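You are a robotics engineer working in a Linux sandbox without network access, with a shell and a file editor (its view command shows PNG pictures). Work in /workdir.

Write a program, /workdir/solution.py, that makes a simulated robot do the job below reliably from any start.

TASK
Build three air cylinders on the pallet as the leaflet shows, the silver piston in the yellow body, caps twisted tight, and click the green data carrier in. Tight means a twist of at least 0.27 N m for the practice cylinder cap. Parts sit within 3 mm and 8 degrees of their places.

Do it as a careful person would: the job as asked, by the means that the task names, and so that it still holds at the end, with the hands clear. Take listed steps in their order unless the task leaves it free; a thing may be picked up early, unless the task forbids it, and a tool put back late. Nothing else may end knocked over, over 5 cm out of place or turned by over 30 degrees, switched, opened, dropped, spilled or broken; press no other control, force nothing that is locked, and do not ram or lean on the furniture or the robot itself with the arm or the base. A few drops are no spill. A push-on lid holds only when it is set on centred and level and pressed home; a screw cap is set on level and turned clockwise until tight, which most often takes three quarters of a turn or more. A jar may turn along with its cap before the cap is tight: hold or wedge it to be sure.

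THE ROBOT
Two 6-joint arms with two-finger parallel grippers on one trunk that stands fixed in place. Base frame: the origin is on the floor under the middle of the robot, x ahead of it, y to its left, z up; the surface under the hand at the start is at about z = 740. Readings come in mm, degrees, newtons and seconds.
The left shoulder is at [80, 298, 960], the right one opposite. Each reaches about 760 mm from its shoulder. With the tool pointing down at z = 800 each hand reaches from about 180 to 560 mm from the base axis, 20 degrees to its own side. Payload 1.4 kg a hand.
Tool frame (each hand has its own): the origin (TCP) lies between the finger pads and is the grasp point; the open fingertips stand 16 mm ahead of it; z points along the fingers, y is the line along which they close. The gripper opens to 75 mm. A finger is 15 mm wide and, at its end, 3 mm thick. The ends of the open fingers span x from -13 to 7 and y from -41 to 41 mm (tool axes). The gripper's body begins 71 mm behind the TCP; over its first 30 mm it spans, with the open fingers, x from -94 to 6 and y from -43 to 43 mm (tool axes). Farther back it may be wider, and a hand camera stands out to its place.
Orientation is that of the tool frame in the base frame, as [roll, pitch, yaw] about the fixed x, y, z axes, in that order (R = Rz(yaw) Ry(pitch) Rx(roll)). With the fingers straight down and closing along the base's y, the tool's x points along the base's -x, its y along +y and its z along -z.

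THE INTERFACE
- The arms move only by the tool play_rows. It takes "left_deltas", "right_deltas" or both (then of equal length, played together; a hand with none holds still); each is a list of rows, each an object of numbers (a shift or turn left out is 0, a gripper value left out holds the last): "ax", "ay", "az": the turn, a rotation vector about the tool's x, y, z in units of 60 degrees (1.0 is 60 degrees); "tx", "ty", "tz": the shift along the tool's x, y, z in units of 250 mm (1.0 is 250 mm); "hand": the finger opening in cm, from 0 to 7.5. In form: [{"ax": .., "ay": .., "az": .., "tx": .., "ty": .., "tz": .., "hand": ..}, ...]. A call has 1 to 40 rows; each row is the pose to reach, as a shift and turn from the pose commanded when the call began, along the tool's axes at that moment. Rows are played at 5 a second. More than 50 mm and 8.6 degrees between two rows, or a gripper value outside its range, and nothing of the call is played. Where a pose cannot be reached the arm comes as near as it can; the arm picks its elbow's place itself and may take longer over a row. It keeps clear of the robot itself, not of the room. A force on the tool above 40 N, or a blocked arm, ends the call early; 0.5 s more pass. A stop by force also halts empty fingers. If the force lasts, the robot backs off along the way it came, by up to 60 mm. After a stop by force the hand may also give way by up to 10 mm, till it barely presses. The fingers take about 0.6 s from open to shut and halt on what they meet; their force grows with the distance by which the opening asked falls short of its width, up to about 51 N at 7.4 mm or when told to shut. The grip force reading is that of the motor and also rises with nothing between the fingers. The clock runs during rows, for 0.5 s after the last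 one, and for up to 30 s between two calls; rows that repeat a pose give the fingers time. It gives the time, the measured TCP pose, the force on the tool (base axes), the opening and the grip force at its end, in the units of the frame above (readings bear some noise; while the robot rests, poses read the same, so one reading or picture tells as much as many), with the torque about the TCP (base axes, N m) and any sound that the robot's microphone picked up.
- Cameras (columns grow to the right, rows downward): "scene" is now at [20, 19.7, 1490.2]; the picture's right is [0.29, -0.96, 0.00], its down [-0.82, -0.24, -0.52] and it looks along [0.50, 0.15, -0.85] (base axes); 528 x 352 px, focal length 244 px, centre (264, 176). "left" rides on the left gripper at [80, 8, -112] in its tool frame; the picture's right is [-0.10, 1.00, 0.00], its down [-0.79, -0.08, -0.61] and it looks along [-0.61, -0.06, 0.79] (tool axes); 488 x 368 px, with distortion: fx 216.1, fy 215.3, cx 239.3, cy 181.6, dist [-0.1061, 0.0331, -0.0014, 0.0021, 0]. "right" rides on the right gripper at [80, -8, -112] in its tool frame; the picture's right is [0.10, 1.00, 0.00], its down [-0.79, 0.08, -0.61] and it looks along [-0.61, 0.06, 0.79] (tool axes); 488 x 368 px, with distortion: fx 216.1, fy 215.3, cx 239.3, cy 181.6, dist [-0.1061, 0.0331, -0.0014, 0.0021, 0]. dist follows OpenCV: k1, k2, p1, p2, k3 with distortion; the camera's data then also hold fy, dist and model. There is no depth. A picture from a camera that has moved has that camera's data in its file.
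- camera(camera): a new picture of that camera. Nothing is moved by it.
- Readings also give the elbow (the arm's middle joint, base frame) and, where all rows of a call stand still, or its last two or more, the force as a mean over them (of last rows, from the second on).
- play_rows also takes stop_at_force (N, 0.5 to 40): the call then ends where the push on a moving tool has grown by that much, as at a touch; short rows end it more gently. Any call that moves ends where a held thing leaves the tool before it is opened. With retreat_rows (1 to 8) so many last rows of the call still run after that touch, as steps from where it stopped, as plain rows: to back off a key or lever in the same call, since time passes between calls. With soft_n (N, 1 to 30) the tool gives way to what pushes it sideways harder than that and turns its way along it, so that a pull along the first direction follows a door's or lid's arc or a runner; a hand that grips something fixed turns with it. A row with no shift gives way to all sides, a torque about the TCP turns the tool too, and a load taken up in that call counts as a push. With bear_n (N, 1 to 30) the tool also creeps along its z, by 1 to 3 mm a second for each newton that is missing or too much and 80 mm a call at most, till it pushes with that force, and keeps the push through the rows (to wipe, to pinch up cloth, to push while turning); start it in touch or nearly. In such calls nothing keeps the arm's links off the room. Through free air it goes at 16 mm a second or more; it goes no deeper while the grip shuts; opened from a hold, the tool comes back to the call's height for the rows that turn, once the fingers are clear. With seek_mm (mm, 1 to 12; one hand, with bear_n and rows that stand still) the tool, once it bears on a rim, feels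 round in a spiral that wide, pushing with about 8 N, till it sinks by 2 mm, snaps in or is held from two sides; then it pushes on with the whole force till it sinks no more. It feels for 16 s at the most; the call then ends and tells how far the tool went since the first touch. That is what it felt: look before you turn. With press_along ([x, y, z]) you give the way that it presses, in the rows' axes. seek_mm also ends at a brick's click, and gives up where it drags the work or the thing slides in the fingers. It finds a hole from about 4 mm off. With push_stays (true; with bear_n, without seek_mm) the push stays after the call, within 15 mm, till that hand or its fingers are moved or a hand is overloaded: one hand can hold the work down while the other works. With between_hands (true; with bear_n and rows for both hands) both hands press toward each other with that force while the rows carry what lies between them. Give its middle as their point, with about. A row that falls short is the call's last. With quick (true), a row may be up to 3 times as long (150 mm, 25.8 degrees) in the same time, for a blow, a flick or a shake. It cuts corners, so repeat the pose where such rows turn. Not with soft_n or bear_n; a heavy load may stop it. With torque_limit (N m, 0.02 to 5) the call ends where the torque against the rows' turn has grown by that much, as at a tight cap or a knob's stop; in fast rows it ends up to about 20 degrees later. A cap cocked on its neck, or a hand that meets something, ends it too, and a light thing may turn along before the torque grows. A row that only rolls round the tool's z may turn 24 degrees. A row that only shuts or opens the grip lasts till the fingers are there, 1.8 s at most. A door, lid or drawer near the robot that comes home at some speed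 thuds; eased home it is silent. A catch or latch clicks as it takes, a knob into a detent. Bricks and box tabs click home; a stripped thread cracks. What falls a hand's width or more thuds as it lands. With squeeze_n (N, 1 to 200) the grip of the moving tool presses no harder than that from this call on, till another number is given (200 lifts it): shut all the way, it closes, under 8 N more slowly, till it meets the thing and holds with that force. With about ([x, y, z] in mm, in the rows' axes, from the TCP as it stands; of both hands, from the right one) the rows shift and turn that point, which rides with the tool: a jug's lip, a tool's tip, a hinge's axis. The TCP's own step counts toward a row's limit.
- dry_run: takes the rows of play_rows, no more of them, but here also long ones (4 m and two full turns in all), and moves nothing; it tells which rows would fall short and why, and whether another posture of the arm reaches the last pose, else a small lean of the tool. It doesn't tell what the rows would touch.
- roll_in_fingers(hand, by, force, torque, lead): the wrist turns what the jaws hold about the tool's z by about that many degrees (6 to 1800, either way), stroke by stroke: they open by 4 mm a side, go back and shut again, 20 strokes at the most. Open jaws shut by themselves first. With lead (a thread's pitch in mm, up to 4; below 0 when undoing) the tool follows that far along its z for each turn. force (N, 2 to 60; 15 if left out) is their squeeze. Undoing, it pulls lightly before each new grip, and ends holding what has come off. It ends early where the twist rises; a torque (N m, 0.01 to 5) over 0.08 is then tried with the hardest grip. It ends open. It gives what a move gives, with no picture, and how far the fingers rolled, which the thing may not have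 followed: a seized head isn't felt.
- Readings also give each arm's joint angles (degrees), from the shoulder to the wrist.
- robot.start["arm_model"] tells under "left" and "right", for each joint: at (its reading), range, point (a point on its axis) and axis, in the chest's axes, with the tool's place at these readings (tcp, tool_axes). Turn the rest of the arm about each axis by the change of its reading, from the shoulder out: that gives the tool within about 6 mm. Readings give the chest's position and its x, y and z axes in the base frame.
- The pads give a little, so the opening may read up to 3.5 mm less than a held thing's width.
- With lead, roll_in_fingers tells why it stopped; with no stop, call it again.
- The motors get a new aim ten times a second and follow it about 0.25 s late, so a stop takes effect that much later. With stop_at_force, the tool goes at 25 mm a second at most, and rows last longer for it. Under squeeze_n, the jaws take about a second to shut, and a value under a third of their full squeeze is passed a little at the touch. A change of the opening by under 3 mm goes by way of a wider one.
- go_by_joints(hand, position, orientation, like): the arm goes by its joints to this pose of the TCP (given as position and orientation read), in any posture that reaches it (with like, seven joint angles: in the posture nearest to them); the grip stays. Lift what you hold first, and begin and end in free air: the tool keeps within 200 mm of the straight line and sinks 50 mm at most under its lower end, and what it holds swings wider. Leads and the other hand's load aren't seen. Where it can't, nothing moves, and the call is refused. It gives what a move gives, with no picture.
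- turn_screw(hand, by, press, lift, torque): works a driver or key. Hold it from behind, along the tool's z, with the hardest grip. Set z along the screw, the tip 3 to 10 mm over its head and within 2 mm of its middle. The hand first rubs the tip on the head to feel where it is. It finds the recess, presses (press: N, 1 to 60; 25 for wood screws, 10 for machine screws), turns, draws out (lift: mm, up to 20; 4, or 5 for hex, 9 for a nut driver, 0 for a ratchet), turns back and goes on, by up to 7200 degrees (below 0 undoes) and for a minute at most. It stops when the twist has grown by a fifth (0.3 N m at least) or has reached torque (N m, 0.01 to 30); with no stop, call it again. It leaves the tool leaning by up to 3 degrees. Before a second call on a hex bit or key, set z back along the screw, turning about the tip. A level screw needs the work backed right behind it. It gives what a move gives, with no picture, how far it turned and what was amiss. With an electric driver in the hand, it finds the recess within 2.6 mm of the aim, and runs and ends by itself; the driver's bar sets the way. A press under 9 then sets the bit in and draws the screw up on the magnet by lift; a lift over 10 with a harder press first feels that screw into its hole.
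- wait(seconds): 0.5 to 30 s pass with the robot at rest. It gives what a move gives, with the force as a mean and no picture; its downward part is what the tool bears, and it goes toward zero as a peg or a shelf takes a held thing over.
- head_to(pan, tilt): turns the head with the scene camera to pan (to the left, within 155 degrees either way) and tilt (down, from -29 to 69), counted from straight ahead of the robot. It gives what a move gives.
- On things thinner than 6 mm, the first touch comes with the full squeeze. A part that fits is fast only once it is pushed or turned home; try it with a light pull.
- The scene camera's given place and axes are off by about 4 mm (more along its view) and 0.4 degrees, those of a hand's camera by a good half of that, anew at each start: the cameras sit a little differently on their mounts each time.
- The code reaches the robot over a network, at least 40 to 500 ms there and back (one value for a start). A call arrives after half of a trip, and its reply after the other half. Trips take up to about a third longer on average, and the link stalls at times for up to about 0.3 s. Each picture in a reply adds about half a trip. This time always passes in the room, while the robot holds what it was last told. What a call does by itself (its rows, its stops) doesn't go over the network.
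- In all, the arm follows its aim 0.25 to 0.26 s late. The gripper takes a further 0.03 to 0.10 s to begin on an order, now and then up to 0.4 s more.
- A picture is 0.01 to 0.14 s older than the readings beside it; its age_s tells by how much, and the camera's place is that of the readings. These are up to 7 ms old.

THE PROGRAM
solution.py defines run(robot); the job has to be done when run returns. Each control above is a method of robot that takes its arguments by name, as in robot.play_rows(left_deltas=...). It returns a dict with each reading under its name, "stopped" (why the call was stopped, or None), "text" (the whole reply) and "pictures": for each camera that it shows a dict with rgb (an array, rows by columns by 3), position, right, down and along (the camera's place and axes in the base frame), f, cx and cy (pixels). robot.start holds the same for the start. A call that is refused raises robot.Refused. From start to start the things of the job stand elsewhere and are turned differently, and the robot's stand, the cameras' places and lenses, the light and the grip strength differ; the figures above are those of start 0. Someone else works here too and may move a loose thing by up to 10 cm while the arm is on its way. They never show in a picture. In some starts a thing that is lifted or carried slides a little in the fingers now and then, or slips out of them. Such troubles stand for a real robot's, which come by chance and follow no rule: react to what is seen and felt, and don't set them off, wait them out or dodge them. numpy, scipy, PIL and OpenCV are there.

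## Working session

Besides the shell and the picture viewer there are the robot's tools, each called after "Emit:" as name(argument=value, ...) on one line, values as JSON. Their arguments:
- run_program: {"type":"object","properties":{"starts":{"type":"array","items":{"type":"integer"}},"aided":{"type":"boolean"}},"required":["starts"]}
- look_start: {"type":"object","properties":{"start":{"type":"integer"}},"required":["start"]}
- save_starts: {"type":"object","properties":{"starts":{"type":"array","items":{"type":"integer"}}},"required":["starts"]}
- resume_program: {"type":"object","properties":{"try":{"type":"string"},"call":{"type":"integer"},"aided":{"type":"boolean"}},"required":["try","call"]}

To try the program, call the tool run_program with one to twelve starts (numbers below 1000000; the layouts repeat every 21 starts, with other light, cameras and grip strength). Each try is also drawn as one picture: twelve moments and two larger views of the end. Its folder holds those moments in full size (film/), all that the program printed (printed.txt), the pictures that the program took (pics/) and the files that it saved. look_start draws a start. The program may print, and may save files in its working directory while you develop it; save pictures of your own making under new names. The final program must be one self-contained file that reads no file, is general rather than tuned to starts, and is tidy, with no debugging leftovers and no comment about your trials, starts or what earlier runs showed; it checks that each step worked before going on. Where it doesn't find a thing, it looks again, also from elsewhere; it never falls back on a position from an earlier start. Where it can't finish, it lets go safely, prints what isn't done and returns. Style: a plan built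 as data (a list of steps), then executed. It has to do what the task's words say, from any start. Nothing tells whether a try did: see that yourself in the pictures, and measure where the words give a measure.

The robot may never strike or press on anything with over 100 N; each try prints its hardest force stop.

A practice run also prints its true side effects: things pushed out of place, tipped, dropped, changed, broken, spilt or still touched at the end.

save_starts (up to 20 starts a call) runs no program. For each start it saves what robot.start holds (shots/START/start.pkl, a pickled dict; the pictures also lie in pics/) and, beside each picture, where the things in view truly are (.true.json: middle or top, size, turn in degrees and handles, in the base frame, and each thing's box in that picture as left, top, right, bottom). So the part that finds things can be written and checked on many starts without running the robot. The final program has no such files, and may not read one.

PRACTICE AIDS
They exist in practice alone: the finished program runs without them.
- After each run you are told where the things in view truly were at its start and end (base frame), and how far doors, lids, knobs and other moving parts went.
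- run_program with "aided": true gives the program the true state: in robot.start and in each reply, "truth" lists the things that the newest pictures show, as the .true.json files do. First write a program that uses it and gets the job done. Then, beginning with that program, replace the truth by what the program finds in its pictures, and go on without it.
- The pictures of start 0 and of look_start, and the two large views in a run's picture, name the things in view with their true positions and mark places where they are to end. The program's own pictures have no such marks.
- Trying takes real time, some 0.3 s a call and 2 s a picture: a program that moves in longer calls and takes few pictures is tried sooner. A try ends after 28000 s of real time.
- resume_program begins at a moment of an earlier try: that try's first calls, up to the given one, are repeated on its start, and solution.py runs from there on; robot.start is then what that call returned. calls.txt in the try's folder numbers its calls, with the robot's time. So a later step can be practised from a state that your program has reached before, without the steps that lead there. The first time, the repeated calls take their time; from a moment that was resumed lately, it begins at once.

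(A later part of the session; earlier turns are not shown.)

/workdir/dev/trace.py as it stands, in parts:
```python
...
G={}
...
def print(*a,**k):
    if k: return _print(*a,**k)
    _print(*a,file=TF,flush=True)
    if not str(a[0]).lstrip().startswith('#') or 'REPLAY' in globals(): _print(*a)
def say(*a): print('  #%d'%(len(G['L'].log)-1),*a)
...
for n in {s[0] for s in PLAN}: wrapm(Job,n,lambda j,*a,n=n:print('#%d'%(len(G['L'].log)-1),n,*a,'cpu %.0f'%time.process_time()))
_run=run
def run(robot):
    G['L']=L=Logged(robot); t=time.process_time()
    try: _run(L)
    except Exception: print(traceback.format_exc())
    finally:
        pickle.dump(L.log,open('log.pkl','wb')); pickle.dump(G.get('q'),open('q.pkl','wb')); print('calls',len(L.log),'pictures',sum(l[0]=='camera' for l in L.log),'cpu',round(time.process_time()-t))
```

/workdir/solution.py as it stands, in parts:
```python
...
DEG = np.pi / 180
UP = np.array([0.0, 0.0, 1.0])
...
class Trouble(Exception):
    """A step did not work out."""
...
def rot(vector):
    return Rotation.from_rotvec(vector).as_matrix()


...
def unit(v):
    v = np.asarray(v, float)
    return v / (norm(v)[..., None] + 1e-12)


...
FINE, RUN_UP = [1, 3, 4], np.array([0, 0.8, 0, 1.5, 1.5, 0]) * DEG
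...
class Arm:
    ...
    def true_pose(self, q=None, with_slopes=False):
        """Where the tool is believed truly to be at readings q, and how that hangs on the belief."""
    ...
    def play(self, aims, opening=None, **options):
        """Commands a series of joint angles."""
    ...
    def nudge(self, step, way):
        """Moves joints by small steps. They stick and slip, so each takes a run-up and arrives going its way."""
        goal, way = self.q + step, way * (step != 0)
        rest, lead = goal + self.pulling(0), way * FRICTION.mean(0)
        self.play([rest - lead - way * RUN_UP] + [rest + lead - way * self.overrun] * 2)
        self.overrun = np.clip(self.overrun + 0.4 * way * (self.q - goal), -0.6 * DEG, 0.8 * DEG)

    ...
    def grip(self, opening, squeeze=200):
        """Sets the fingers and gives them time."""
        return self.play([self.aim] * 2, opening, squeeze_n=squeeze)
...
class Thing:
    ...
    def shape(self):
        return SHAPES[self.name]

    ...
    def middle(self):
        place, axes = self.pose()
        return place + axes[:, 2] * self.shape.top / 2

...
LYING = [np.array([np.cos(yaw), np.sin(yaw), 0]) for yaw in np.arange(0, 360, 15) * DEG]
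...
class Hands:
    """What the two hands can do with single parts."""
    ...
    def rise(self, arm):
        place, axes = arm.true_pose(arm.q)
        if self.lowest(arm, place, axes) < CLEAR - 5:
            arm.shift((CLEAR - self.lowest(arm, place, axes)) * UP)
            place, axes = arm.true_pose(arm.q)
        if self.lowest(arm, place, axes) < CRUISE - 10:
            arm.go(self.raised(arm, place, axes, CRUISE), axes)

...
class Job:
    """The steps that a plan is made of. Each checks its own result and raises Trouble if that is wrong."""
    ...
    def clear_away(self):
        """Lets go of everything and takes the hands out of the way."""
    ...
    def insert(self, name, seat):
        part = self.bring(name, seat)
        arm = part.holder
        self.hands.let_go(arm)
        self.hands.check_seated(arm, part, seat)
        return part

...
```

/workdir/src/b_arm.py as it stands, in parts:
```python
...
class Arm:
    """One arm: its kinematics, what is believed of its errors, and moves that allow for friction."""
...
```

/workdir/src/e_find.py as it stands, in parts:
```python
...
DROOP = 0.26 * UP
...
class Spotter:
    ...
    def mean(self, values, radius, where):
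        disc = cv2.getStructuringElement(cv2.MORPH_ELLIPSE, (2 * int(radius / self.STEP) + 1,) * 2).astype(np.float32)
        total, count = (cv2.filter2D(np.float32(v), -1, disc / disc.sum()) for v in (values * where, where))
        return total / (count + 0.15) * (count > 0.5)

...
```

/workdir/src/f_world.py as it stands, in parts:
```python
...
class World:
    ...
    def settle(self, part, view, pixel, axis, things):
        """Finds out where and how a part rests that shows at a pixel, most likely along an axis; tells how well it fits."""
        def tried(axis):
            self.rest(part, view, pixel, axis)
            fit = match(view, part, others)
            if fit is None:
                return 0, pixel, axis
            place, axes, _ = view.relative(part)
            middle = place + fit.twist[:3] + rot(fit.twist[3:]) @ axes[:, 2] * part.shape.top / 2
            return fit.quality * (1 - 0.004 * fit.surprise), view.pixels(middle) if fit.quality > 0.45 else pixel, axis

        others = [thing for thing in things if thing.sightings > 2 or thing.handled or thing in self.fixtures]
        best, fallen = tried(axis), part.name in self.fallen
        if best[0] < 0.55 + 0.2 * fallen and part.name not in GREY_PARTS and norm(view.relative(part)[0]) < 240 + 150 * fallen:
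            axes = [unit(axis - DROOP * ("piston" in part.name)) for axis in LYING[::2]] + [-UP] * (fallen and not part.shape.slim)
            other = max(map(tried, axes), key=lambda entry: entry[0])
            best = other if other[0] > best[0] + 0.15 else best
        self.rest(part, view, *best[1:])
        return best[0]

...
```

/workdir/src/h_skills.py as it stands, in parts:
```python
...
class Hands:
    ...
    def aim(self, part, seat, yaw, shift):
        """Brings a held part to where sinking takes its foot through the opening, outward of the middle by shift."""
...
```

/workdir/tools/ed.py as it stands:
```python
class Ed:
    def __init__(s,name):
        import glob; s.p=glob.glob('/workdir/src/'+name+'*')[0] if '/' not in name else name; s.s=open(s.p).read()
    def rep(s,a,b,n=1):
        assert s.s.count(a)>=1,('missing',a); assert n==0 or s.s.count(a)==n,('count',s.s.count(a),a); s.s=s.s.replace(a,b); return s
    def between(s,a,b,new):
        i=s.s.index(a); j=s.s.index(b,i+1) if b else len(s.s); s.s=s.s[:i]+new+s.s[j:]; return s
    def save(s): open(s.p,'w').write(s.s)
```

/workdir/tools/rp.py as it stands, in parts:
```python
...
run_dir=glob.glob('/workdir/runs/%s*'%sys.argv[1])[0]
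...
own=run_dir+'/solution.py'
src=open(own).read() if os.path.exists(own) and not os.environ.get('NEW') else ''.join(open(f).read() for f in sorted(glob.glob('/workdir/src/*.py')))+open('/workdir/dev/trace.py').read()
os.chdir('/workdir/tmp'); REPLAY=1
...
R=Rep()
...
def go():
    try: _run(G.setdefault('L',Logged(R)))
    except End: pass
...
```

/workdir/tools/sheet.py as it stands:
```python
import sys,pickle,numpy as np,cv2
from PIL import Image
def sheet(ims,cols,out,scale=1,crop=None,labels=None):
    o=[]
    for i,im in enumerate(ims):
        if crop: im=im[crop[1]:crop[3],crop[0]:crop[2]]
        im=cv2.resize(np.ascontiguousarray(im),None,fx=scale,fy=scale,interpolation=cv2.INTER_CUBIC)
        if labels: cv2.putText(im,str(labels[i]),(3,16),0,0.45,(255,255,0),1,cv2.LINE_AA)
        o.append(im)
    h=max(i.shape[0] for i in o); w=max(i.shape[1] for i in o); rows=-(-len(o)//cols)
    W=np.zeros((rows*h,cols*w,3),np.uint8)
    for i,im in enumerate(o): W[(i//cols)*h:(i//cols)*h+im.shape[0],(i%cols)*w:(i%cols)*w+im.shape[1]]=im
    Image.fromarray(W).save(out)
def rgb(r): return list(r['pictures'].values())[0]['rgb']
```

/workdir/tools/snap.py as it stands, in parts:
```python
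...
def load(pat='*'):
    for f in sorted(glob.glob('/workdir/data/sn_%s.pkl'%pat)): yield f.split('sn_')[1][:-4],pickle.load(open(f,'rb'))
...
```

```bash
cd /workdir; cat tmp/h6.py; cat tmp/c3.py; grep TEXT runs/034*/trace.txt | cut -c1-330; python tmp/c3.py 034_start92 272 300 | cut -c1-200
```

```text
A,B=eval(os.environ['AT'])
S={};ims=[];lab=[]
def hv(h,p,w):
    S['w']=h.world; S['p']=p
    if R.i>=A: print('hover',p.name,p.middle(),W_(w),file=sys.stderr)
wrapm(Hands,'hover',hv)
_call=Arm.call
def call(a,control,**k):
    r=_call(a,control,**k)
    if R.i>=A and 'w' in S:
        pl,ax=a.true_pose(); pts=hand_points(a.width)[0]@ax.T+pl
        gaps={t.name:round(float(t.gap(pts).min())) for t in S['w'].things if not t.holder and t.gap(pts).min()<20}
        print(R.i,a.name[0],len(k.get(a.name+'_deltas',[])),'tip',a.at(TIP),'q',a.q/DEG,'F',r[a.name+'_contact_force'],'w',a.width,gaps,r['stopped'] or '',file=sys.stderr)
    return r
Arm.call=call
def tk(r,w,v,p,*k):
    if R.i>=A:
        print(R.i,'track',p.name,r,fit_(),true_of(p) if hasattr(p.shape,'hold') else '',file=sys.stderr)
        im=np.pad(overlay(v,w.things,w.things,3),((200,200),(200,200),(0,0)))
        c=v.pixels(v.relative(p)[0][None])[0]; x,y=np.clip([int((488-c[0])*3),int((368-c[1])*3)],0,[1464,1104])+200
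        ims.append(im[y-200:y+160,x-180:x+180]); lab.append('%d'%R.i)
wrapm(World,'track',after=tk); wrapm(World,'track_held',after=tk)
R.stop=B
import io,contextlib
with contextlib.redirect_stdout(io.StringIO()): go()
if ims: sheet(ims[:12],4,'t%s.png'%run_dir[-2:],labels=lab)
import sys; sys.path.insert(0,'/workdir/tools'); from cmds import *
np.set_printoptions(precision=2,suppress=True,linewidth=200)
D=series(glob.glob('/workdir/runs/'+sys.argv[1]+'*')[0])
for d in D:
    if int(sys.argv[2])<=d[0]<=int(sys.argv[3]): print(int(d[0]),'L' if d[1] else 'R',int(d[2]),'q',d[5:9].round(1),'dq',d[10:15],'aim-q',d[16:21])
runs/034_start92/trace.txt:  #653 TEXT time: 895.0 | left_position: [227.5, 476.5, 963.7] | left_orientation: [-179.9, 0.3, -139.8] | left_contact_force: [1.6, 1.1, -0.4] | left_mean force: [1.62, 1.08, -0.15] | left_moment: [0.03, -0.11, 0.04] | left
273 R 5 q [63.6 44.1 41.5 90.2] dq [-0.15  0.89  4.68 -6.07  0.02] aim-q [-0.31  1.75  0.68 -0.99  1.02]
276 R 5 q [64.5 44.  41.1 89.9] dq [ 0.03  0.92 -0.04 -0.37 -0.23] aim-q [-0.06  1.63 -0.21  1.01  1.38]
277 R 3 q [64.1 44.8 40.8 90.3] dq [-0.01 -0.36  0.79 -0.33  0.35] aim-q [-0.    0.37 -0.94  0.27  1.28]
278 R 3 q [64.1 45.3 40.3 90.4] dq [-0.01 -0.    0.49 -0.49  0.14] aim-q [-0.    0.02 -0.64  1.14  1.28]
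279 R 4 q [64.3 45.2 39.9 90.4] dq [ 0.05  0.15 -0.07 -0.37 -0.08] aim-q [-0.06  1.22 -0.08  1.17 -0.04]
280 R 5 q [64.6 44.4 41.4 90.4] dq [-0.07  0.3  -0.77  1.47  0.08] aim-q [ 0.06  0.79  0.61 -0.21  1.33]
281 R 4 q [64.4 44.6 40.8 90.3] dq [-0.   -0.15  0.18 -0.64 -0.11] aim-q [-0.01  1.01 -0.34  0.54 -0.01]
282 R 3 q [64.3 44.8 40.4 90.7] dq [-0.02 -0.14  0.2  -0.36  0.39] aim-q [ 0.    0.15 -0.35  0.72  1.11]
285 R 3 q [64.4 44.7 40.4 90.5] dq [-0.04  0.12 -0.17  0.05 -0.22] aim-q [ 0.03  0.75  0.02 -0.11  1.22]
286 R 3 q [64.4 44.6 40.5 90.4] dq [ 0.03  0.05 -0.07  0.03 -0.13] aim-q [-0.04  0.64 -0.08 -0.09  0.02]
287 R 3 q [64.5 44.5 40.5 90.4] dq [ 0.01  0.03 -0.05  0.02  0.  ] aim-q [-0.02  0.58 -0.11 -0.08 -0.12]
288 R 3 q [64.2 45.  40.2 90.4] dq [-0.02 -0.21  0.43 -0.31 -0.01] aim-q [ 0.01  0.82 -0.58  0.25 -0.11]
289 R 3 q [64.3 45.  40.3 90.4] dq [0.05 0.03 0.01 0.07 0.03] aim-q [-0.07  0.6  -0.16 -0.13 -0.14]
290 R 3 q [64.2 45.2 40.3 90.4] dq [-0.04 -0.03  0.2   0.03 -0.02] aim-q [ 0.03  0.62 -0.34 -0.1  -0.1 ]
291 R 3 q [64.2 45.2 40.3 90.4] dq [ 0.04  0.01 -0.02  0.01  0.02] aim-q [-0.05  0.51 -0.12 -0.07 -0.13]
292 R 3 q [64.2 45.2 40.3 90.3] dq [ 0.02 -0.02  0.04 -0.02 -0.04] aim-q [-0.03  0.54 -0.18 -0.05 -0.08]
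293 R 3 q [64.1 45.7 40.  90.4] dq [-0.07 -0.09  0.52 -0.23  0.02] aim-q [ 0.06  0.61 -0.65  0.16 -0.13]
294 R 3 q [64.2 45.6 39.3 90.4] dq [ 0.03  0.04 -0.11 -0.73  0.  ] aim-q [-0.04  0.34 -0.04  0.98 -0.12]
295 R 3 q [64.2 45.5 39.5 90.3] dq [ 0.03  0.02 -0.06  0.15 -0.03] aim-q [-0.04  0.38 -0.09  1.04 -0.08]
296 R 3 q [64.1 45.9 39.2 90.4] dq [ 0.04 -0.14  0.34 -0.29  0.02] aim-q [-0.05  0.56 -0.49  1.49 -0.13]
299 R 3 q [64.  46.1 39.  90.3] dq [ 0.12 -0.03  0.18 -0.14 -0.04] aim-q [-0.13  0.47 -0.43  1.71 -0.07]
300 R 3 q [64.2 46.  39.7 90.4] dq [ 0.03  0.15 -0.02  0.67  0.08] aim-q [-0.04  0.19 -0.14  1.05 -0.19]
```

```bash
cd /workdir; cat > tmp/h16.py <<'EOF'
OUT=[]
_n=Arm.nudge
def nudge(a,step,way):
    q0=a.q.copy(); ov=a.overrun.copy(); lag=a.lag.copy(); aim0=a.aim.copy(); fr=sys._getframe(1).f_locals
    _n(a,step,way)
    OUT.append(dict(i=R.i,arm=a.name,q=q0,step=step,way=way,got=a.q-q0,ov=ov,lag=lag,aim=a.aim-a.q,aim0=aim0-q0,misses=fr['misses'],attempt=fr['attempt'],across=fr['across'],held=a.held and a.held.name,slopes=fr['slopes'],caller=sys._getframe(2).f_code.co_name))
Arm.nudge=nudge
import io,contextlib
with contextlib.redirect_stdout(io.StringIO()): go()
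pickle.dump(OUT,open('/workdir/data/nud_%s.pkl'%run_dir[-2:],'wb'))
EOF
export OPENBLAS_NUM_THREADS=1; time (echo 92 89 91 85| tr ' ' '\n' | xargs -P2 -I{} python tools/rp.py 034_start{} tmp/h16.py); cat > tmp/n1.py <<'EOF'
import pickle,sys,numpy as np
np.set_printoptions(precision=2,suppress=True,linewidth=220,floatmode='fixed',sign=' '); D=np.pi/180; F=[1,3,4]
for d in pickle.load(open('/workdir/data/nud_%s.pkl'%sys.argv[1],'rb')):
    if int(sys.argv[2])<=d['i']<=int(sys.argv[3]): print(d['i'],d['attempt'],'step',d['step'][F]/D,'got',d['got'][F]/D,'way',d['way'][F],'ov',d['ov'][F]/D,'aim-q',d['aim'][F]/D,'mm',d['misses'][F])
EOF
python tmp/n1.py 92 272 325
```

```text
276 0 step [ 0.81 -0.35  0.39] got [ 0.84 -0.40 -0.22] way [ 1  1  1] ov [ 0.05  0.13  0.12] aim-q [ 1.63  1.01  1.38] mm [ 8.57  1.68  1.35]
277 1 step [-0.00 -0.00  0.62] got [-0.36 -0.33  0.35] way [ 1  1  1] ov [ 0.06  0.11 -0.12] aim-q [ 0.37  0.27  1.28] mm [ 0.58  0.19  2.13]
278 2 step [-0.00 -0.33  0.30] got [-0.00 -0.49  0.14] way [ 1  1  1] ov [ 0.06  0.11 -0.23] aim-q [ 0.02  1.14  1.28] mm [ 0.64  1.61  1.03]
279 3 step [-0.28 -0.25  0.00] got [ 0.15 -0.37 -0.08] way [ 1  1  1] ov [ 0.06  0.05 -0.30] aim-q [ 1.22  1.17 -0.04] mm [ 2.99  1.18  0.45]
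280 4 step [-0.39  0.17  0.23] got [ 0.30  1.47  0.08] way [ 1  1  1] ov [ 0.23 -0.00 -0.30] aim-q [ 0.79 -0.21  1.33] mm [ 4.15  0.80  0.78]
281 5 step [-0.35 -0.67  0.00] got [-0.15 -0.64 -0.11] way [ 1  1  1] ov [ 0.51  0.52 -0.36] aim-q [ 1.01  0.54 -0.01] mm [ 3.66  3.19  0.48]
282 6 step [-0.00 -0.20  0.26] got [-0.14 -0.36  0.39] way [ 1  1  1] ov [ 0.59  0.53 -0.36] aim-q [ 0.15  0.72  1.11] mm [ 2.92  0.96  0.89]
285 0 step [-0.25 -0.00 -0.19] got [ 0.12  0.05 -0.22] way [ 1  1  1] ov [ 0.59  0.46 -0.30] aim-q [ 0.75 -0.11  1.22] mm [ 2.66  0.02  0.66]
286 1 step [-0.29  0.00 -0.00] got [ 0.05  0.03 -0.13] way [ 1  1  1] ov [ 0.74  0.46 -0.32] aim-q [ 0.64 -0.09  0.02] mm [ 3.08  0.35  0.37]
287 2 step [-0.30  0.00  0.00] got [ 0.03  0.02  0.00] way [ 1  1  1] ov [ 0.80  0.46 -0.32] aim-q [ 0.58 -0.08 -0.12] mm [ 3.22  0.47  0.20]
288 3 step [-0.31  0.00  0.00] got [-0.21 -0.31 -0.01] way [ 1  1  1] ov [ 0.80  0.46 -0.32] aim-q [ 0.82  0.25 -0.11] mm [ 3.24  0.54  0.20]
289 4 step [-0.29  0.00  0.00] got [ 0.03  0.07  0.03] way [ 1  1  1] ov [ 0.80  0.46 -0.32] aim-q [ 0.60 -0.13 -0.14] mm [ 3.05  0.38  0.25]
290 5 step [-0.32  0.00  0.00] got [-0.03  0.03 -0.02] way [ 1  1  1] ov [ 0.80  0.46 -0.32] aim-q [ 0.63 -0.09 -0.10] mm [ 3.37  0.03  0.19]
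291 6 step [-0.38 -0.00  0.00] got [ 0.01  0.01  0.02] way [ 1  1  1] ov [ 0.80  0.46 -0.32] aim-q [ 0.52 -0.07 -0.13] mm [ 4.03  0.87  0.22]
292 7 step [-0.38 -0.00  0.00] got [-0.02 -0.02 -0.04] way [ 1  1  1] ov [ 0.80  0.46 -0.32] aim-q [ 0.55 -0.04 -0.08] mm [ 4.04  0.85  0.19]
293 8 step [-0.38 -0.00  0.00] got [-0.09 -0.23  0.02] way [ 1  1  1] ov [ 0.80  0.46 -0.32] aim-q [ 0.62  0.17 -0.13] mm [ 4.01  0.91  0.28]
294 9 step [-0.53 -0.37  0.00] got [ 0.04 -0.73  0.00] way [ 1  1  1] ov [ 0.80  0.46 -0.32] aim-q [ 0.34  0.98 -0.12] mm [ 5.63  1.79  0.22]
295 10 step [-0.51  0.42  0.00] got [ 0.02  0.15 -0.03] way [ 1  1  1] ov [ 0.80  0.32 -0.32] aim-q [ 0.38  1.04 -0.08] mm [ 5.43  2.01  0.28]
296 11 step [-0.50  0.32  0.00] got [-0.14 -0.29  0.02] way [ 1  1  1] ov [ 0.80  0.21 -0.32] aim-q [ 0.56  1.49 -0.13] mm [ 5.29  1.55  0.35]
299 0 step [-0.58  0.25 -0.00] got [-0.14 -0.33 -0.05] way [ 1  1  1] ov [ 0.80 -0.03 -0.32] aim-q [ 0.47  1.71 -0.07] mm [ 6.20  1.21  0.06]
300 1 step [-0.57  0.35  0.00] got [ 0.15  0.67  0.08] way [ 1  1  1] ov [ 0.80 -0.27 -0.32] aim-q [ 0.19  1.05 -0.19] mm [ 6.01  1.70  0.07]
301 2 step [-0.72 -0.27  0.00] got [ 0.06  0.05  0.00] way [ 1  1  1] ov [ 0.80 -0.14 -0.32] aim-q [ 0.13  0.91 -0.12] mm [ 7.63  1.32  0.27]
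302 3 step [-0.73 -0.24  0.00] got [-0.08 -0.36 -0.03] way [ 1  1  1] ov [ 0.80 -0.01 -0.32] aim-q [ 0.27  1.23 -0.08] mm [ 7.68  1.16  0.30]
303 4 step [-0.71 -0.00  0.00] got [ 0.26  0.46 -0.01] way [ 1  1  1] ov [ 0.80 -0.06 -0.32] aim-q [-0.06 -0.51 -0.11] mm [ 7.47  0.04  0.39]
304 5 step [-0.63  0.00  0.00] got [-0.02  0.10  0.01] way [ 1  1  1] ov [ 0.80 -0.06 -0.32] aim-q [ 0.29 -0.16 -0.13] mm [ 6.72  0.53  0.45]
305 6 step [-0.00  0.54  0.00] got [-0.04  0.83  0.03] way [ 1  1  1] ov [ 0.80 -0.06 -0.32] aim-q [ 0.05  0.87 -0.14] mm [ 3.17  2.61  0.52]
306 7 step [-0.00 -0.27  0.00] got [ 0.08  0.73 -0.02] way [ 1  1  1] ov [ 0.80  0.05 -0.32] aim-q [-0.06  0.04 -0.09] mm [ 2.89  1.31  0.46]
307 8 step [-0.00 -0.82  0.00] got [-0.17 -0.84  0.02] way [ 1  1  1] ov [ 0.80  0.45 -0.32] aim-q [ 0.18  0.65 -0.14] mm [ 2.76  3.93  0.51]
310 0 step [-0.23 -0.21  0.00] got [-0.05 -0.65 -0.03] way [ 1  1  1] ov [ 0.80  0.45 -0.32] aim-q [ 0.74  1.08 -0.09] mm [ 2.38  1.03  0.23]
311 1 step [-0.26  0.26  0.00] got [-0.15 -0.44  0.01] way [ 1  1  1] ov [ 0.80  0.27 -0.32] aim-q [ 0.80  1.51 -0.13] mm [ 2.75  1.24  0.33]
312 2 step [-0.33  0.30  0.00] got [ 0.01 -0.13 -0.01] way [ 1  1  1] ov [ 0.80 -0.00 -0.32] aim-q [ 0.57  1.52 -0.11] mm [ 3.52  1.43  0.33]
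313 3 step [-0.44  0.25  0.00] got [-0.07  0.39  0.01] way [ 1  1  1] ov [ 0.80 -0.18 -0.32] aim-q [ 0.53  1.12 -0.13] mm [ 4.70  1.20  0.34]
314 4 step [-0.56 -0.42  0.00] got [ 0.08 -0.19 -0.01] way [ 1  1  1] ov [ 0.80 -0.12 -0.32] aim-q [ 0.27  0.98 -0.10] mm [ 5.91  2.03  0.30]
315 5 step [-0.59 -0.00  0.00] got [-0.06 -0.11 -0.01] way [ 1  1  1] ov [ 0.80 -0.03 -0.32] aim-q [ 0.38  0.05 -0.11] mm [ 6.28  0.83  0.35]
316 6 step [-0.66 -0.00  0.00] got [-0.07 -0.08  0.04] way [ 1  1  1] ov [ 0.80 -0.03 -0.32] aim-q [ 0.32  0.03 -0.16] mm [ 6.96  1.33  0.36]
317 7 step [-0.66 -0.32  0.00] got [ 0.17  0.10 -0.16] way [ 1  1  1] ov [ 0.80 -0.03 -0.32] aim-q [ 0.08  0.70  0.05] mm [ 7.00  1.52  0.30]
318 8 step [-0.66 -0.00  0.00] got [-0.18 -0.28  0.13] way [ 1  1  1] ov [ 0.80  0.14 -0.32] aim-q [ 0.43  0.22 -0.24] mm [ 6.97  0.59  0.78]
319 9 step [-0.64 -0.00  0.00] got [-0.08 -0.29 -0.01] way [ 1  1  1] ov [ 0.80  0.14 -0.32] aim-q [ 0.35  0.23 -0.11] mm [ 6.82  0.64  0.41]
320 10 step [-0.78 -0.00  0.00] got [-0.10 -0.27  0.02] way [ 1  1  1] ov [ 0.80  0.14 -0.32] aim-q [ 0.23  0.21 -0.14] mm [ 8.26  1.08  0.41]
321 11 step [-0.86 -0.00  0.00] got [-0.13 -0.45  0.02] way [ 1  1  1] ov [ 0.80  0.14 -0.32] aim-q [ 0.19  0.39 -0.14] mm [ 9.05  1.21  0.38]
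real	6m32.462s
user	11m12.350s
sys	0m6.878s
```

```bash
cd /workdir; python tmp/n1.py 89 1446 1480 | cut -c1-170; echo; python tmp/n1.py 89 1665 1690| cut -c1-170; echo; python tmp/n1.py 91 458 490| cut -c1-170; cat > tmp/n2.py <<'EOF'
import pickle,sys,numpy as np
np.set_printoptions(precision=2,suppress=True,linewidth=220); D=np.pi/180
for s in (85,89,91,92):
    N=pickle.load(open('/workdir/data/nud_%s.pkl'%s,'rb')); print(s,len(N),'lag',N[-1]['lag'][:,[1,3,4]].ravel()/D)
    for j in (1,3,4):
        o=''
        for nm,c in (('back',lambda x:x<0),('fwd',lambda x:x>0),('still',lambda x:x==0)):
            e=np.array([(d['got'][j]-d['step'][j])*(d['way'][j] or 1)/D for d in N if c(d['step'][j]*d['way'][j])])
            if len(e): o+=' %s n%d %.2f+-%.2f'%(nm,len(e),e.mean(),e.std())
        print('  j',j,o)
EOF
python tmp/n2.py
```

```text
1450 0 step [ 0.24 -0.77 -0.27] got [ 0.50 -0.64 -0.15] way [ 1  1  1] ov [-0.10 -0.24  0.08] aim-q [ 1.40  1.25  0.84] mm [ 2.30  3.65  0.90]
1451 1 step [-0.36 -0.39 -0.15] got [ 0.26 -0.76 -0.13] way [ 1  1  1] ov [ 0.00 -0.19  0.13] aim-q [ 0.92  1.70  0.89] mm [ 3.43  1.87  0.50]
1452 2 step [-0.48  0.77  0.00] got [-0.16  0.12 -0.20] way [ 1  1  1] ov [ 0.25 -0.33  0.14] aim-q [ 0.98  2.13  0.24] mm [ 4.56  3.63  0.05]
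1453 3 step [-0.60  0.00  0.19] got [-0.01  0.05  0.45] way [ 1  1  1] ov [ 0.38 -0.59  0.14] aim-q [ 0.58 -0.05  0.65] mm [ 5.69  0.10  0.64]
1454 4 step [-0.60 -0.00 -0.00] got [-0.05 -0.02 -0.11] way [ 1  1  1] ov [ 0.61 -0.59  0.24] aim-q [ 0.38  0.02  0.15] mm [ 5.67  0.33  0.50]
1455 5 step [-0.54 -0.00 -0.00] got [ 0.05  0.18 -0.02] way [ 1  1  1] ov [ 0.80 -0.59  0.24] aim-q [ 0.15 -0.19  0.06] mm [ 5.15  0.09  0.12]
1456 6 step [-0.62 -0.28 -0.00] got [-0.06 -0.27  0.03] way [ 1  1  1] ov [ 0.80 -0.59  0.24] aim-q [ 0.19  1.74  0.02] mm [ 5.81  1.31  0.14]
1457 7 step [-0.63 -0.00 -0.00] got [ 0.01 -0.04  0.00] way [ 1  1  1] ov [ 0.80 -0.59  0.24] aim-q [ 0.11  0.03  0.04] mm [ 5.93  0.53  0.14]
1458 8 step [-0.65 -0.00 -0.00] got [ 0.03 -0.00 -0.01] way [ 1  1  1] ov [ 0.80 -0.59  0.24] aim-q [ 0.07 -0.00  0.06] mm [ 6.15  0.47  0.14]
1459 9 step [-0.66 -0.00 -0.00] got [ 0.01  0.08  0.01] way [ 1  1  1] ov [ 0.80 -0.59  0.24] aim-q [ 0.07 -0.08  0.03] mm [ 6.28  0.36  0.11]
1460 10 step [-0.63 -0.00 -0.00] got [ 0.02  0.03 -0.02] way [ 1  1  1] ov [ 0.80 -0.59  0.24] aim-q [ 0.10 -0.03  0.06] mm [ 5.97  0.34  0.11]
1461 11 step [-0.72 -0.25  0.00] got [-0.22 -1.10  0.04] way [ 1  1  1] ov [ 0.80 -0.59  0.24] aim-q [ 0.26  2.58  0.00] mm [ 6.76  1.19  0.11]
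1464 0 step [-1.07 -0.21 -0.00] got [-0.80 -0.62  0.07] way [ 1  1  1] ov [ 0.80 -0.60  0.24] aim-q [ 0.48  2.15 -0.03] mm [ 10.10   1.00   0.05]
1465 1 step [-0.68 -0.32 -0.00] got [-0.04 -0.98 -0.09] way [ 1  1  1] ov [ 0.80 -0.60  0.24] aim-q [ 0.10  2.40  0.13] mm [ 6.45  1.51  0.20]
1466 2 step [-1.22 -0.50  0.00] got [-0.33 -0.70  0.04] way [ 1  1  1] ov [ 0.80 -0.60  0.24] aim-q [-0.14  1.94  0.00] mm [ 11.49   2.38   0.12]
1467 3 step [-0.94  0.21  0.00] got [-0.07  1.10 -0.06] way [ 1  1  1] ov [ 0.80 -0.60  0.24] aim-q [-0.12  0.86  0.10] mm [ 8.90  1.00  0.08]
1468 4 step [-0.73 -0.70  0.00] got [ 0.06  0.22  0.02] way [ 1  1  1] ov [ 0.80 -0.24  0.24] aim-q [-0.04  0.48  0.03] mm [ 6.84  3.29  0.28]
1469 5 step [-0.66 -0.64  0.00] got [-0.06 -0.43  0.00] way [ 1  1  1] ov [ 0.80  0.12  0.24] aim-q [ 0.15  0.81  0.04] mm [ 6.17  3.04  0.38]
1470 6 step [-0.69 -0.38  0.00] got [ 0.10  0.04 -0.06] way [ 1  1  1] ov [ 0.80  0.21  0.24] aim-q [-0.05  0.52  0.10] mm [ 6.55  1.81  0.78]
1471 7 step [-0.69 -0.00  0.00] got [-0.09 -0.19  0.12] way [ 1  1  1] ov [ 0.80  0.37  0.24] aim-q [ 0.15  0.18 -0.08] mm [ 6.50  0.91  0.91]
1472 8 step [-0.68 -0.00  0.00] got [ 0.01  0.06  0.01] way [ 1  1  1] ov [ 0.80  0.37  0.24] aim-q [ 0.06 -0.06  0.03] mm [ 6.41  0.79  0.57]
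1473 9 step [-0.66 -0.00  0.00] got [ 0.05  0.09  0.00] way [ 1  1  1] ov [ 0.80  0.37  0.24] aim-q [ 0.04 -0.10  0.04] mm [ 6.21  0.74  0.56]
1474 10 step [-0.68 -0.00  0.00] got [-0.06  0.04 -0.02] way [ 1  1  1] ov [ 0.80  0.37  0.24] aim-q [ 0.13 -0.04  0.06] mm [ 6.42  1.02  0.56]
1475 11 step [-0.59 -0.00  0.00] got [-0.08 -0.11  0.01] way [ 1  1  1] ov [ 0.80  0.37  0.24] aim-q [ 0.24  0.11  0.03] mm [ 5.55  0.83  0.75]
1478 0 step [-0.63 -0.25  0.00] got [-0.06 -0.66  0.02] way [ 1  1  1] ov [ 0.80  0.37  0.24] aim-q [ 0.17  1.18  0.02] mm [ 5.99  1.20  0.67]
1479 1 step [-0.92 -0.28  0.33] got [-0.09 -0.65  0.48] way [ 1  1  1] ov [ 0.80  0.21  0.24] aim-q [-0.08  1.31  0.65] mm [ 8.64  1.32  1.11]
1480 2 step [-0.90  0.27 -0.00] got [-0.10 -0.03 -0.12] way [ 1  1  1] ov [ 0.80  0.06  0.30] aim-q [-0.05  1.39  0.16] mm [ 8.53  1.30  0.29]

1669 0 step [ 0.43 -0.75  0.26] got [ 1.18 -0.58  0.41] way [ 1  1  1] ov [-0.12  0.21 -0.13] aim-q [ 0.92  0.76  0.98] mm [ 4.26  3.49  0.87]
1670 1 step [-0.39  0.55 -0.17] got [-0.05  0.10 -0.30] way [ 1  1  1] ov [ 0.18  0.27 -0.07] aim-q [ 1.03  1.31  1.19] mm [ 3.90  2.56  0.57]
1671 2 step [-0.36  0.40  0.00] got [ 0.12  0.19 -0.08] way [ 1  1  1] ov [ 0.31  0.09 -0.12] aim-q [ 0.75  1.25  0.07] mm [ 3.56  1.85  0.40]
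1672 3 step [-0.38  0.40  0.20] got [-0.05  0.38  0.29] way [ 1  1  1] ov [ 0.51  0.01 -0.12] aim-q [ 0.71  1.14  1.02] mm [ 3.79  1.88  0.66]
1673 4 step [-0.44 -0.26 -0.00] got [-0.22 -0.40 -0.02] way [ 1  1  1] ov [ 0.64  0.00 -0.09] aim-q [ 0.69  1.28  0.01] mm [ 4.38  1.20  0.31]
1674 5 step [-0.37 -0.17 -0.00] got [-0.05  0.10  0.02] way [ 1  1  1] ov [ 0.72 -0.06 -0.09] aim-q [ 0.50  0.92 -0.03] mm [ 3.69  0.77  0.30]
1675 6 step [-0.38 -0.42 -0.00] got [-0.05 -0.00  0.08] way [ 1  1  1] ov [ 0.80  0.05 -0.09] aim-q [ 0.41  0.67 -0.09] mm [ 3.81  1.94  0.34]
1676 7 step [-0.63 -1.05 -0.00] got [ 0.01 -1.43 -0.03] way [ 1  1  1] ov [ 0.80  0.22 -0.09] aim-q [ 0.11  1.30  0.02] mm [ 6.20  4.88  0.65]
1677 8 step [-0.70  0.26 -0.00] got [ 0.08 -0.18 -0.03] way [ 1  1  1] ov [ 0.80  0.07 -0.09] aim-q [-0.03  1.51  0.02] mm [ 6.99  1.21  0.28]
1678 9 step [-0.78  0.44  0.00] got [-0.11  0.32  0.04] way [ 1  1  1] ov [ 0.80 -0.11 -0.09] aim-q [ 0.08  1.36 -0.05] mm [ 7.82  2.03  0.08]
1679 10 step [-0.70  0.00  0.00] got [ 0.06  0.16 -0.04] way [ 1  1  1] ov [ 0.80 -0.16 -0.09] aim-q [-0.02 -0.17  0.03] mm [ 7.03  0.09  0.02]
1680 11 step [-0.71 -0.00  0.00] got [-0.12  0.05  0.00] way [ 1  1  1] ov [ 0.80 -0.16 -0.09] aim-q [ 0.16 -0.07 -0.02] mm [ 7.05  0.14  0.17]
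1683 0 step [-0.79 -0.39 -0.00] got [ 0.10 -0.75  0.03] way [ 1  1  1] ov [ 0.80 -0.16 -0.09] aim-q [-0.14  1.65 -0.04] mm [ 7.83  1.80  0.10]
1684 1 step [-0.87  0.41  0.00] got [-0.11 -0.38 -0.03] way [ 1  1  1] ov [ 0.80 -0.30 -0.09] aim-q [-0.01  2.23  0.01] mm [ 8.69  1.90  0.16]
1685 2 step [-0.85  0.60  0.00] got [-0.08 -0.00  0.02] way [ 1  1  1] ov [ 0.80 -0.60 -0.09] aim-q [-0.02  2.34 -0.03] mm [ 8.48  2.78  0.22]
1686 3 step [-0.93  0.21  0.00] got [-0.74 -0.58 -0.01] way [ 1  1  1] ov [ 0.80 -0.60 -0.09] aim-q [ 0.55  2.53 -0.00] mm [ 9.29  1.00  0.21]
1687 4 step [-0.78 -0.51  0.00] got [-0.14  0.15 -0.01] way [ 1  1  1] ov [ 0.80 -0.60 -0.09] aim-q [ 0.10  1.08  0.00] mm [ 7.75  2.37  0.27]
1688 5 step [-0.59 -0.55  0.00] got [-0.08  0.38 -0.04] way [ 1  1  1] ov [ 0.80 -0.34 -0.09] aim-q [ 0.24  0.55  0.03] mm [ 5.89  2.56  0.31]
1689 6 step [-0.51 -0.94 -0.00] got [ 0.02 -0.57  0.02] way [ 1  1  1] ov [ 0.80  0.03 -0.09] aim-q [ 0.21  0.74 -0.03] mm [ 5.05  4.36  0.38]
1690 7 step [-0.51 -0.32 -0.00] got [-0.04 -0.19  0.04] way [ 1  1  1] ov [ 0.80  0.18 -0.09] aim-q [ 0.27  0.82 -0.05] mm [ 5.09  1.50  0.41]

462 0 step [ 0.62 -0.69 -0.00] got [ 0.99 -0.36 -0.04] way [ 1  1  1] ov [-0.11 -0.51  0.09] aim-q [ 1.29  1.26  0.13] mm [ 5.86  3.30  0.13]
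463 1 step [-0.40 -0.45 -0.00] got [-0.05 -0.19  0.01] way [ 1  1  1] ov [ 0.04 -0.38  0.09] aim-q [ 1.16  1.20  0.08] mm [ 3.79  2.16  0.04]
464 2 step [-0.37 -0.30 -0.00] got [ 0.06 -0.37 -0.09] way [ 1  1  1] ov [ 0.18 -0.27  0.09] aim-q [ 0.93  1.42  0.18] mm [ 3.50  1.45  0.03]
465 3 step [-0.34  0.24  0.00] got [-0.11  0.13  0.00] way [ 1  1  1] ov [ 0.35 -0.30  0.09] aim-q [ 0.97  1.49  0.09] mm [ 3.19  1.14  0.25]
466 4 step [-0.32 -0.00  0.00] got [ 0.03 -0.02  0.01] way [ 1  1  1] ov [ 0.44 -0.34  0.09] aim-q [ 0.76 -0.05  0.08] mm [ 3.00  0.27  0.27]
467 5 step [-0.34 -0.00  0.00] got [-0.06  0.04 -0.05] way [ 1  1  1] ov [ 0.58 -0.34  0.09] aim-q [ 0.68 -0.10  0.14] mm [ 3.25  0.13  0.47]
468 6 step [-0.49 -0.46  0.00] got [-0.03 -0.22  0.01] way [ 1  1  1] ov [ 0.69 -0.34  0.09] aim-q [ 0.39  1.19  0.08] mm [ 4.64  2.19  0.58]
469 7 step [-0.48 -0.30  0.00] got [ 0.03 -0.05  0.01] way [ 1  1  1] ov [ 0.80 -0.25  0.09] aim-q [ 0.23  1.08  0.08] mm [ 4.57  1.41  0.55]
470 8 step [-0.47 -0.17  0.00] got [ 0.03 -0.05  0.00] way [ 1  1  1] ov [ 0.80 -0.15  0.09] aim-q [ 0.24  1.11  0.09] mm [ 4.48  0.82  0.53]
471 9 step [-0.46 -0.00  0.00] got [-0.08 -0.14  0.01] way [ 1  1  1] ov [ 0.80 -0.10  0.09] aim-q [ 0.36  0.08  0.08] mm [ 4.40  0.23  0.52]
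472 10 step [-0.44 -0.00  0.00] got [-0.01  0.02  0.01] way [ 1  1  1] ov [ 0.80 -0.10  0.09] aim-q [ 0.31 -0.09  0.08] mm [ 4.20  0.12  0.50]
475 0 step [-0.46 -0.00  0.00] got [-0.17 -0.11  0.02] way [ 1  1  1] ov [ 0.80 -0.10  0.09] aim-q [ 0.45  0.04  0.07] mm [ 4.39  0.11  0.37]
476 1 step [-0.38 -0.00  0.00] got [ 0.01 -0.02  0.02] way [ 1  1  1] ov [ 0.80 -0.10  0.09] aim-q [ 0.36 -0.05  0.07] mm [ 3.56  0.40  0.35]
477 2 step [-0.39 -0.00  0.00] got [-0.02 -0.02 -0.00] way [ 1  1  1] ov [ 0.80 -0.10  0.09] aim-q [ 0.38 -0.05  0.09] mm [ 3.67  0.38  0.32]
478 3 step [-0.38 -0.00  0.00] got [ 0.02 -0.00 -0.01] way [ 1  1  1] ov [ 0.80 -0.10  0.09] aim-q [ 0.35 -0.07  0.11] mm [ 3.64  0.47  0.37]
479 4 step [-0.49 -0.27  0.00] got [-0.03 -0.52 -0.04] way [ 1  1  1] ov [ 0.80 -0.10  0.09] aim-q [ 0.29  1.43  0.13] mm [ 4.63  1.31  0.41]
480 5 step [-0.72 -0.28  0.00] got [-0.30 -0.61  0.05] way [ 1  1  1] ov [ 0.80 -0.20  0.09] aim-q [ 0.33  1.61  0.05] mm [ 6.81  1.35  0.46]
481 6 step [-0.56  0.00  0.00] got [ 0.01 -0.06 -0.08] way [ 1  1  1] ov [ 0.80 -0.33  0.09] aim-q [ 0.17 -0.00  0.17] mm [ 5.35  0.13  0.69]
482 7 step [-0.60  0.00  0.29] got [ 0.17  0.19  0.40] way [ 1  1  1] ov [ 0.80 -0.33  0.09] aim-q [-0.02 -0.26  0.90] mm [ 5.68  0.22  1.00]
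483 8 step [-0.60  0.00 -0.00] got [-0.02 -0.01 -0.23] way [ 1  1  1] ov [ 0.80 -0.33  0.13] aim-q [ 0.16 -0.06  0.32] mm [ 5.71  0.80  0.33]
484 9 step [-0.59  0.00  0.00] got [ 0.02  0.02  0.02] way [ 1  1  1] ov [ 0.80 -0.33  0.13] aim-q [ 0.14 -0.08  0.07] mm [ 5.60  0.76  0.39]
485 10 step [-0.59  0.00  0.00] got [-0.01  0.02 -0.00] way [ 1  1  1] ov [ 0.80 -0.33  0.13] aim-q [ 0.16 -0.09  0.09] mm [ 5.62  0.83  0.37]
486 11 step [-0.58  0.00  0.00] got [-0.04 -0.01 -0.02] way [ 1  1  1] ov [ 0.80 -0.33  0.13] aim-q [ 0.21 -0.05  0.11] mm [ 5.50  0.80  0.37]
489 0 step [-0.56  0.00  0.00] got [ 0.02  0.07 -0.00] way [ 1  1  1] ov [ 0.80 -0.33  0.13] aim-q [ 0.16 -0.13  0.10] mm [ 5.31  0.74  0.10]
490 1 step [-0.54  0.17  0.00] got [-0.10  0.76  0.08] way [ 1  1  1] ov [ 0.80 -0.33  0.13] aim-q [ 0.31  0.83  0.01] mm [ 5.12  0.82  0.12]
85 404 lag [1.59 1.38 0.88 1.81 1.35 1.1 ]
  j 1  back n168 0.46+-0.23 fwd n105 -0.20+-0.34 still n131 -0.02+-0.09
  j 3  back n130 0.12+-0.36 fwd n69 -0.24+-0.37 still n205 -0.01+-0.11
  j 4  back n35 0.12+-0.15 fwd n28 -0.15+-0.19 still n341 -0.01+-0.06
89 525 lag [1.73 1.2  0.81 1.79 1.14 0.67]
  j 1  back n262 0.48+-0.20 fwd n143 -0.19+-0.38 still n120 -0.04+-0.07
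  j 3  back n158 0.08+-0.43 fwd n116 -0.16+-0.46 still n251 -0.00+-0.17
  j 4  back n28 0.05+-0.16 fwd n39 -0.05+-0.17 still n458 -0.01+-0.06
91 127 lag [1.6  1.2  0.99 1.85 1.28 0.66]
  j 1  back n72 0.36+-0.15 fwd n33 -0.20+-0.33 still n22 -0.05+-0.06
  j 3  back n36 0.04+-0.29 fwd n15 -0.17+-0.31 still n76 -0.00+-0.10
  j 4  back n5 0.11+-0.17 fwd n10 -0.12+-0.12 still n112 -0.01+-0.07
92 351 lag [1.42 1.54 0.6  1.72 1.27 0.76]
  j 1  back n155 0.37+-0.17 fwd n108 -0.18+-0.25 still n88 -0.02+-0.08
  j 3  back n91 0.09+-0.30 fwd n45 -0.18+-0.35 still n215 -0.01+-0.12
  j 4  back n22 0.00+-0.15 fwd n25 -0.01+-0.21 still n304 -0.01+-0.05
```

```bash
cd /workdir; cat > tmp/ed5.py <<'EOF'
import sys; sys.path.insert(0,'/workdir/tools')
from ed import Ed
e=Ed('b_')
e.rep('''        """Moves joints by small steps. They stick and slip, so each takes a run-up and arrives going its way."""
''','''        """Moves joints by small steps. They stick and slip, so each takes a run-up and arrives going its way.
        The shoulder needs the most time to draw back."""
''')
e.rep('''        self.play([rest - lead - way * RUN_UP] + [rest + lead - way * self.overrun] * 2)
''','''        back = rest - lead - way * RUN_UP
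        self.play([np.where(np.arange(6) == 1, back, self.aim)] * int(way[1] != 0) + [back] + [rest + lead - way * self.overrun] * 2)
''')
e.save()
e=Ed('f_')
e.rep('''            axes = [unit(axis - DROOP * ("piston" in part.name)) for axis in LYING[::2]] + [-UP] * (fallen and not part.shape.slim)
''','''            axes = [unit(axis - DROOP) for axis in LYING[::2]] if "piston" in part.name else LYING[::2] + [-UP] * fallen
''')
e.save()
e=Ed('/workdir/dev/trace.py')
e.rep('''_run=run
''','''_n=Arm.nudge
def nudge(a,step,way):
    q0=a.q.copy(); ov=a.overrun.copy(); fr=sys._getframe(1).f_locals
    _n(a,step,way)
    G.setdefault('nud',[]).append(dict(i=len(G['L'].log)-1,arm=a.name,q=q0,step=step,way=way,got=a.q-q0,ov=ov,lag=a.lag.copy(),aim=a.aim-a.q,misses=fr['misses'],attempt=fr['attempt'],across=fr['across']))
Arm.nudge=nudge
_run=run
''').rep("pickle.dump(G.get('q'),open('q.pkl','wb'));","pickle.dump(G.get('q'),open('q.pkl','wb')); pickle.dump(G.get('nud'),open('nud.pkl','wb'));").save()
EOF
python tmp/ed5.py; cat dev/short.py; cat tools/build.py; cat > dev/drop.py <<'EOF'
PLAN=[("look_around",),("set_body","red"),("set_body","yellow"),("drop_in","black piston","red"),("drop_in","silver piston","yellow"),("drop_in","spring","red"),("set_cap","red"),("tighten","red"),("click_carrier",)]
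TODO={'red body','black piston','silver piston','spring','red cylinder','carrier'}
def fumble(h,arm,lean):
    part=arm.held; TODO.discard(part.name); h.rise(arm)
    if lean:
        pl,ax=arm.true_pose(arm.q); arm.go(pl+10*UP,ax@rot([0,lean*DEG,0]))
    say('FUMBLE',part.name,part.middle()); arm.grip(75); arm.grip(0); raise Trouble('test drop')
_ct=Hands.carry_to
def ct(h,p,s):
    if p.name in TODO: fumble(h,p.holder,20)
    return _ct(h,p,s)
Hands.carry_to=ct
_see=Hands.see
def see(h,arm,thing,at_load=True):
    if thing.name in TODO and 'cylinder' in thing.name and thing.holder: fumble(h,thing.holder,0)
    return _see(h,arm,thing,at_load)
Hands.see=see
_co=Job.carry_out
def co(j,*a):
    if not _co(j,*a): print('FAILED',*a); j.clear_away()
    return True
Job.carry_out=co
EOF
python tools/build.py drop trace; tail -5 solution.py
```

```text
PLAN=[s for s in PLAN if s[0] not in ("tighten","click_carrier")]
import sys,glob
src=''.join(open(f).read() for f in sorted(glob.glob('/workdir/src/*.py')))
for extra in sys.argv[1:]:
    src+='\n'+open('/workdir/dev/'+extra+'.py').read()
open('/workdir/solution.py','w').write(src)
compile(src,'solution.py','exec')
    G['L']=L=Logged(robot); t=time.process_time()
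    try: _run(L)
    except Exception: print(traceback.format_exc())
    finally:
        pickle.dump(L.log,open('log.pkl','wb')); pickle.dump(G.get('q'),open('q.pkl','wb')); pickle.dump(G.get('nud'),open('nud.pkl','wb')); print('calls',len(L.log),'pictures',sum(l[0]=='camera' for l in L.log),'cpu',round(time.process_time()-t))
```

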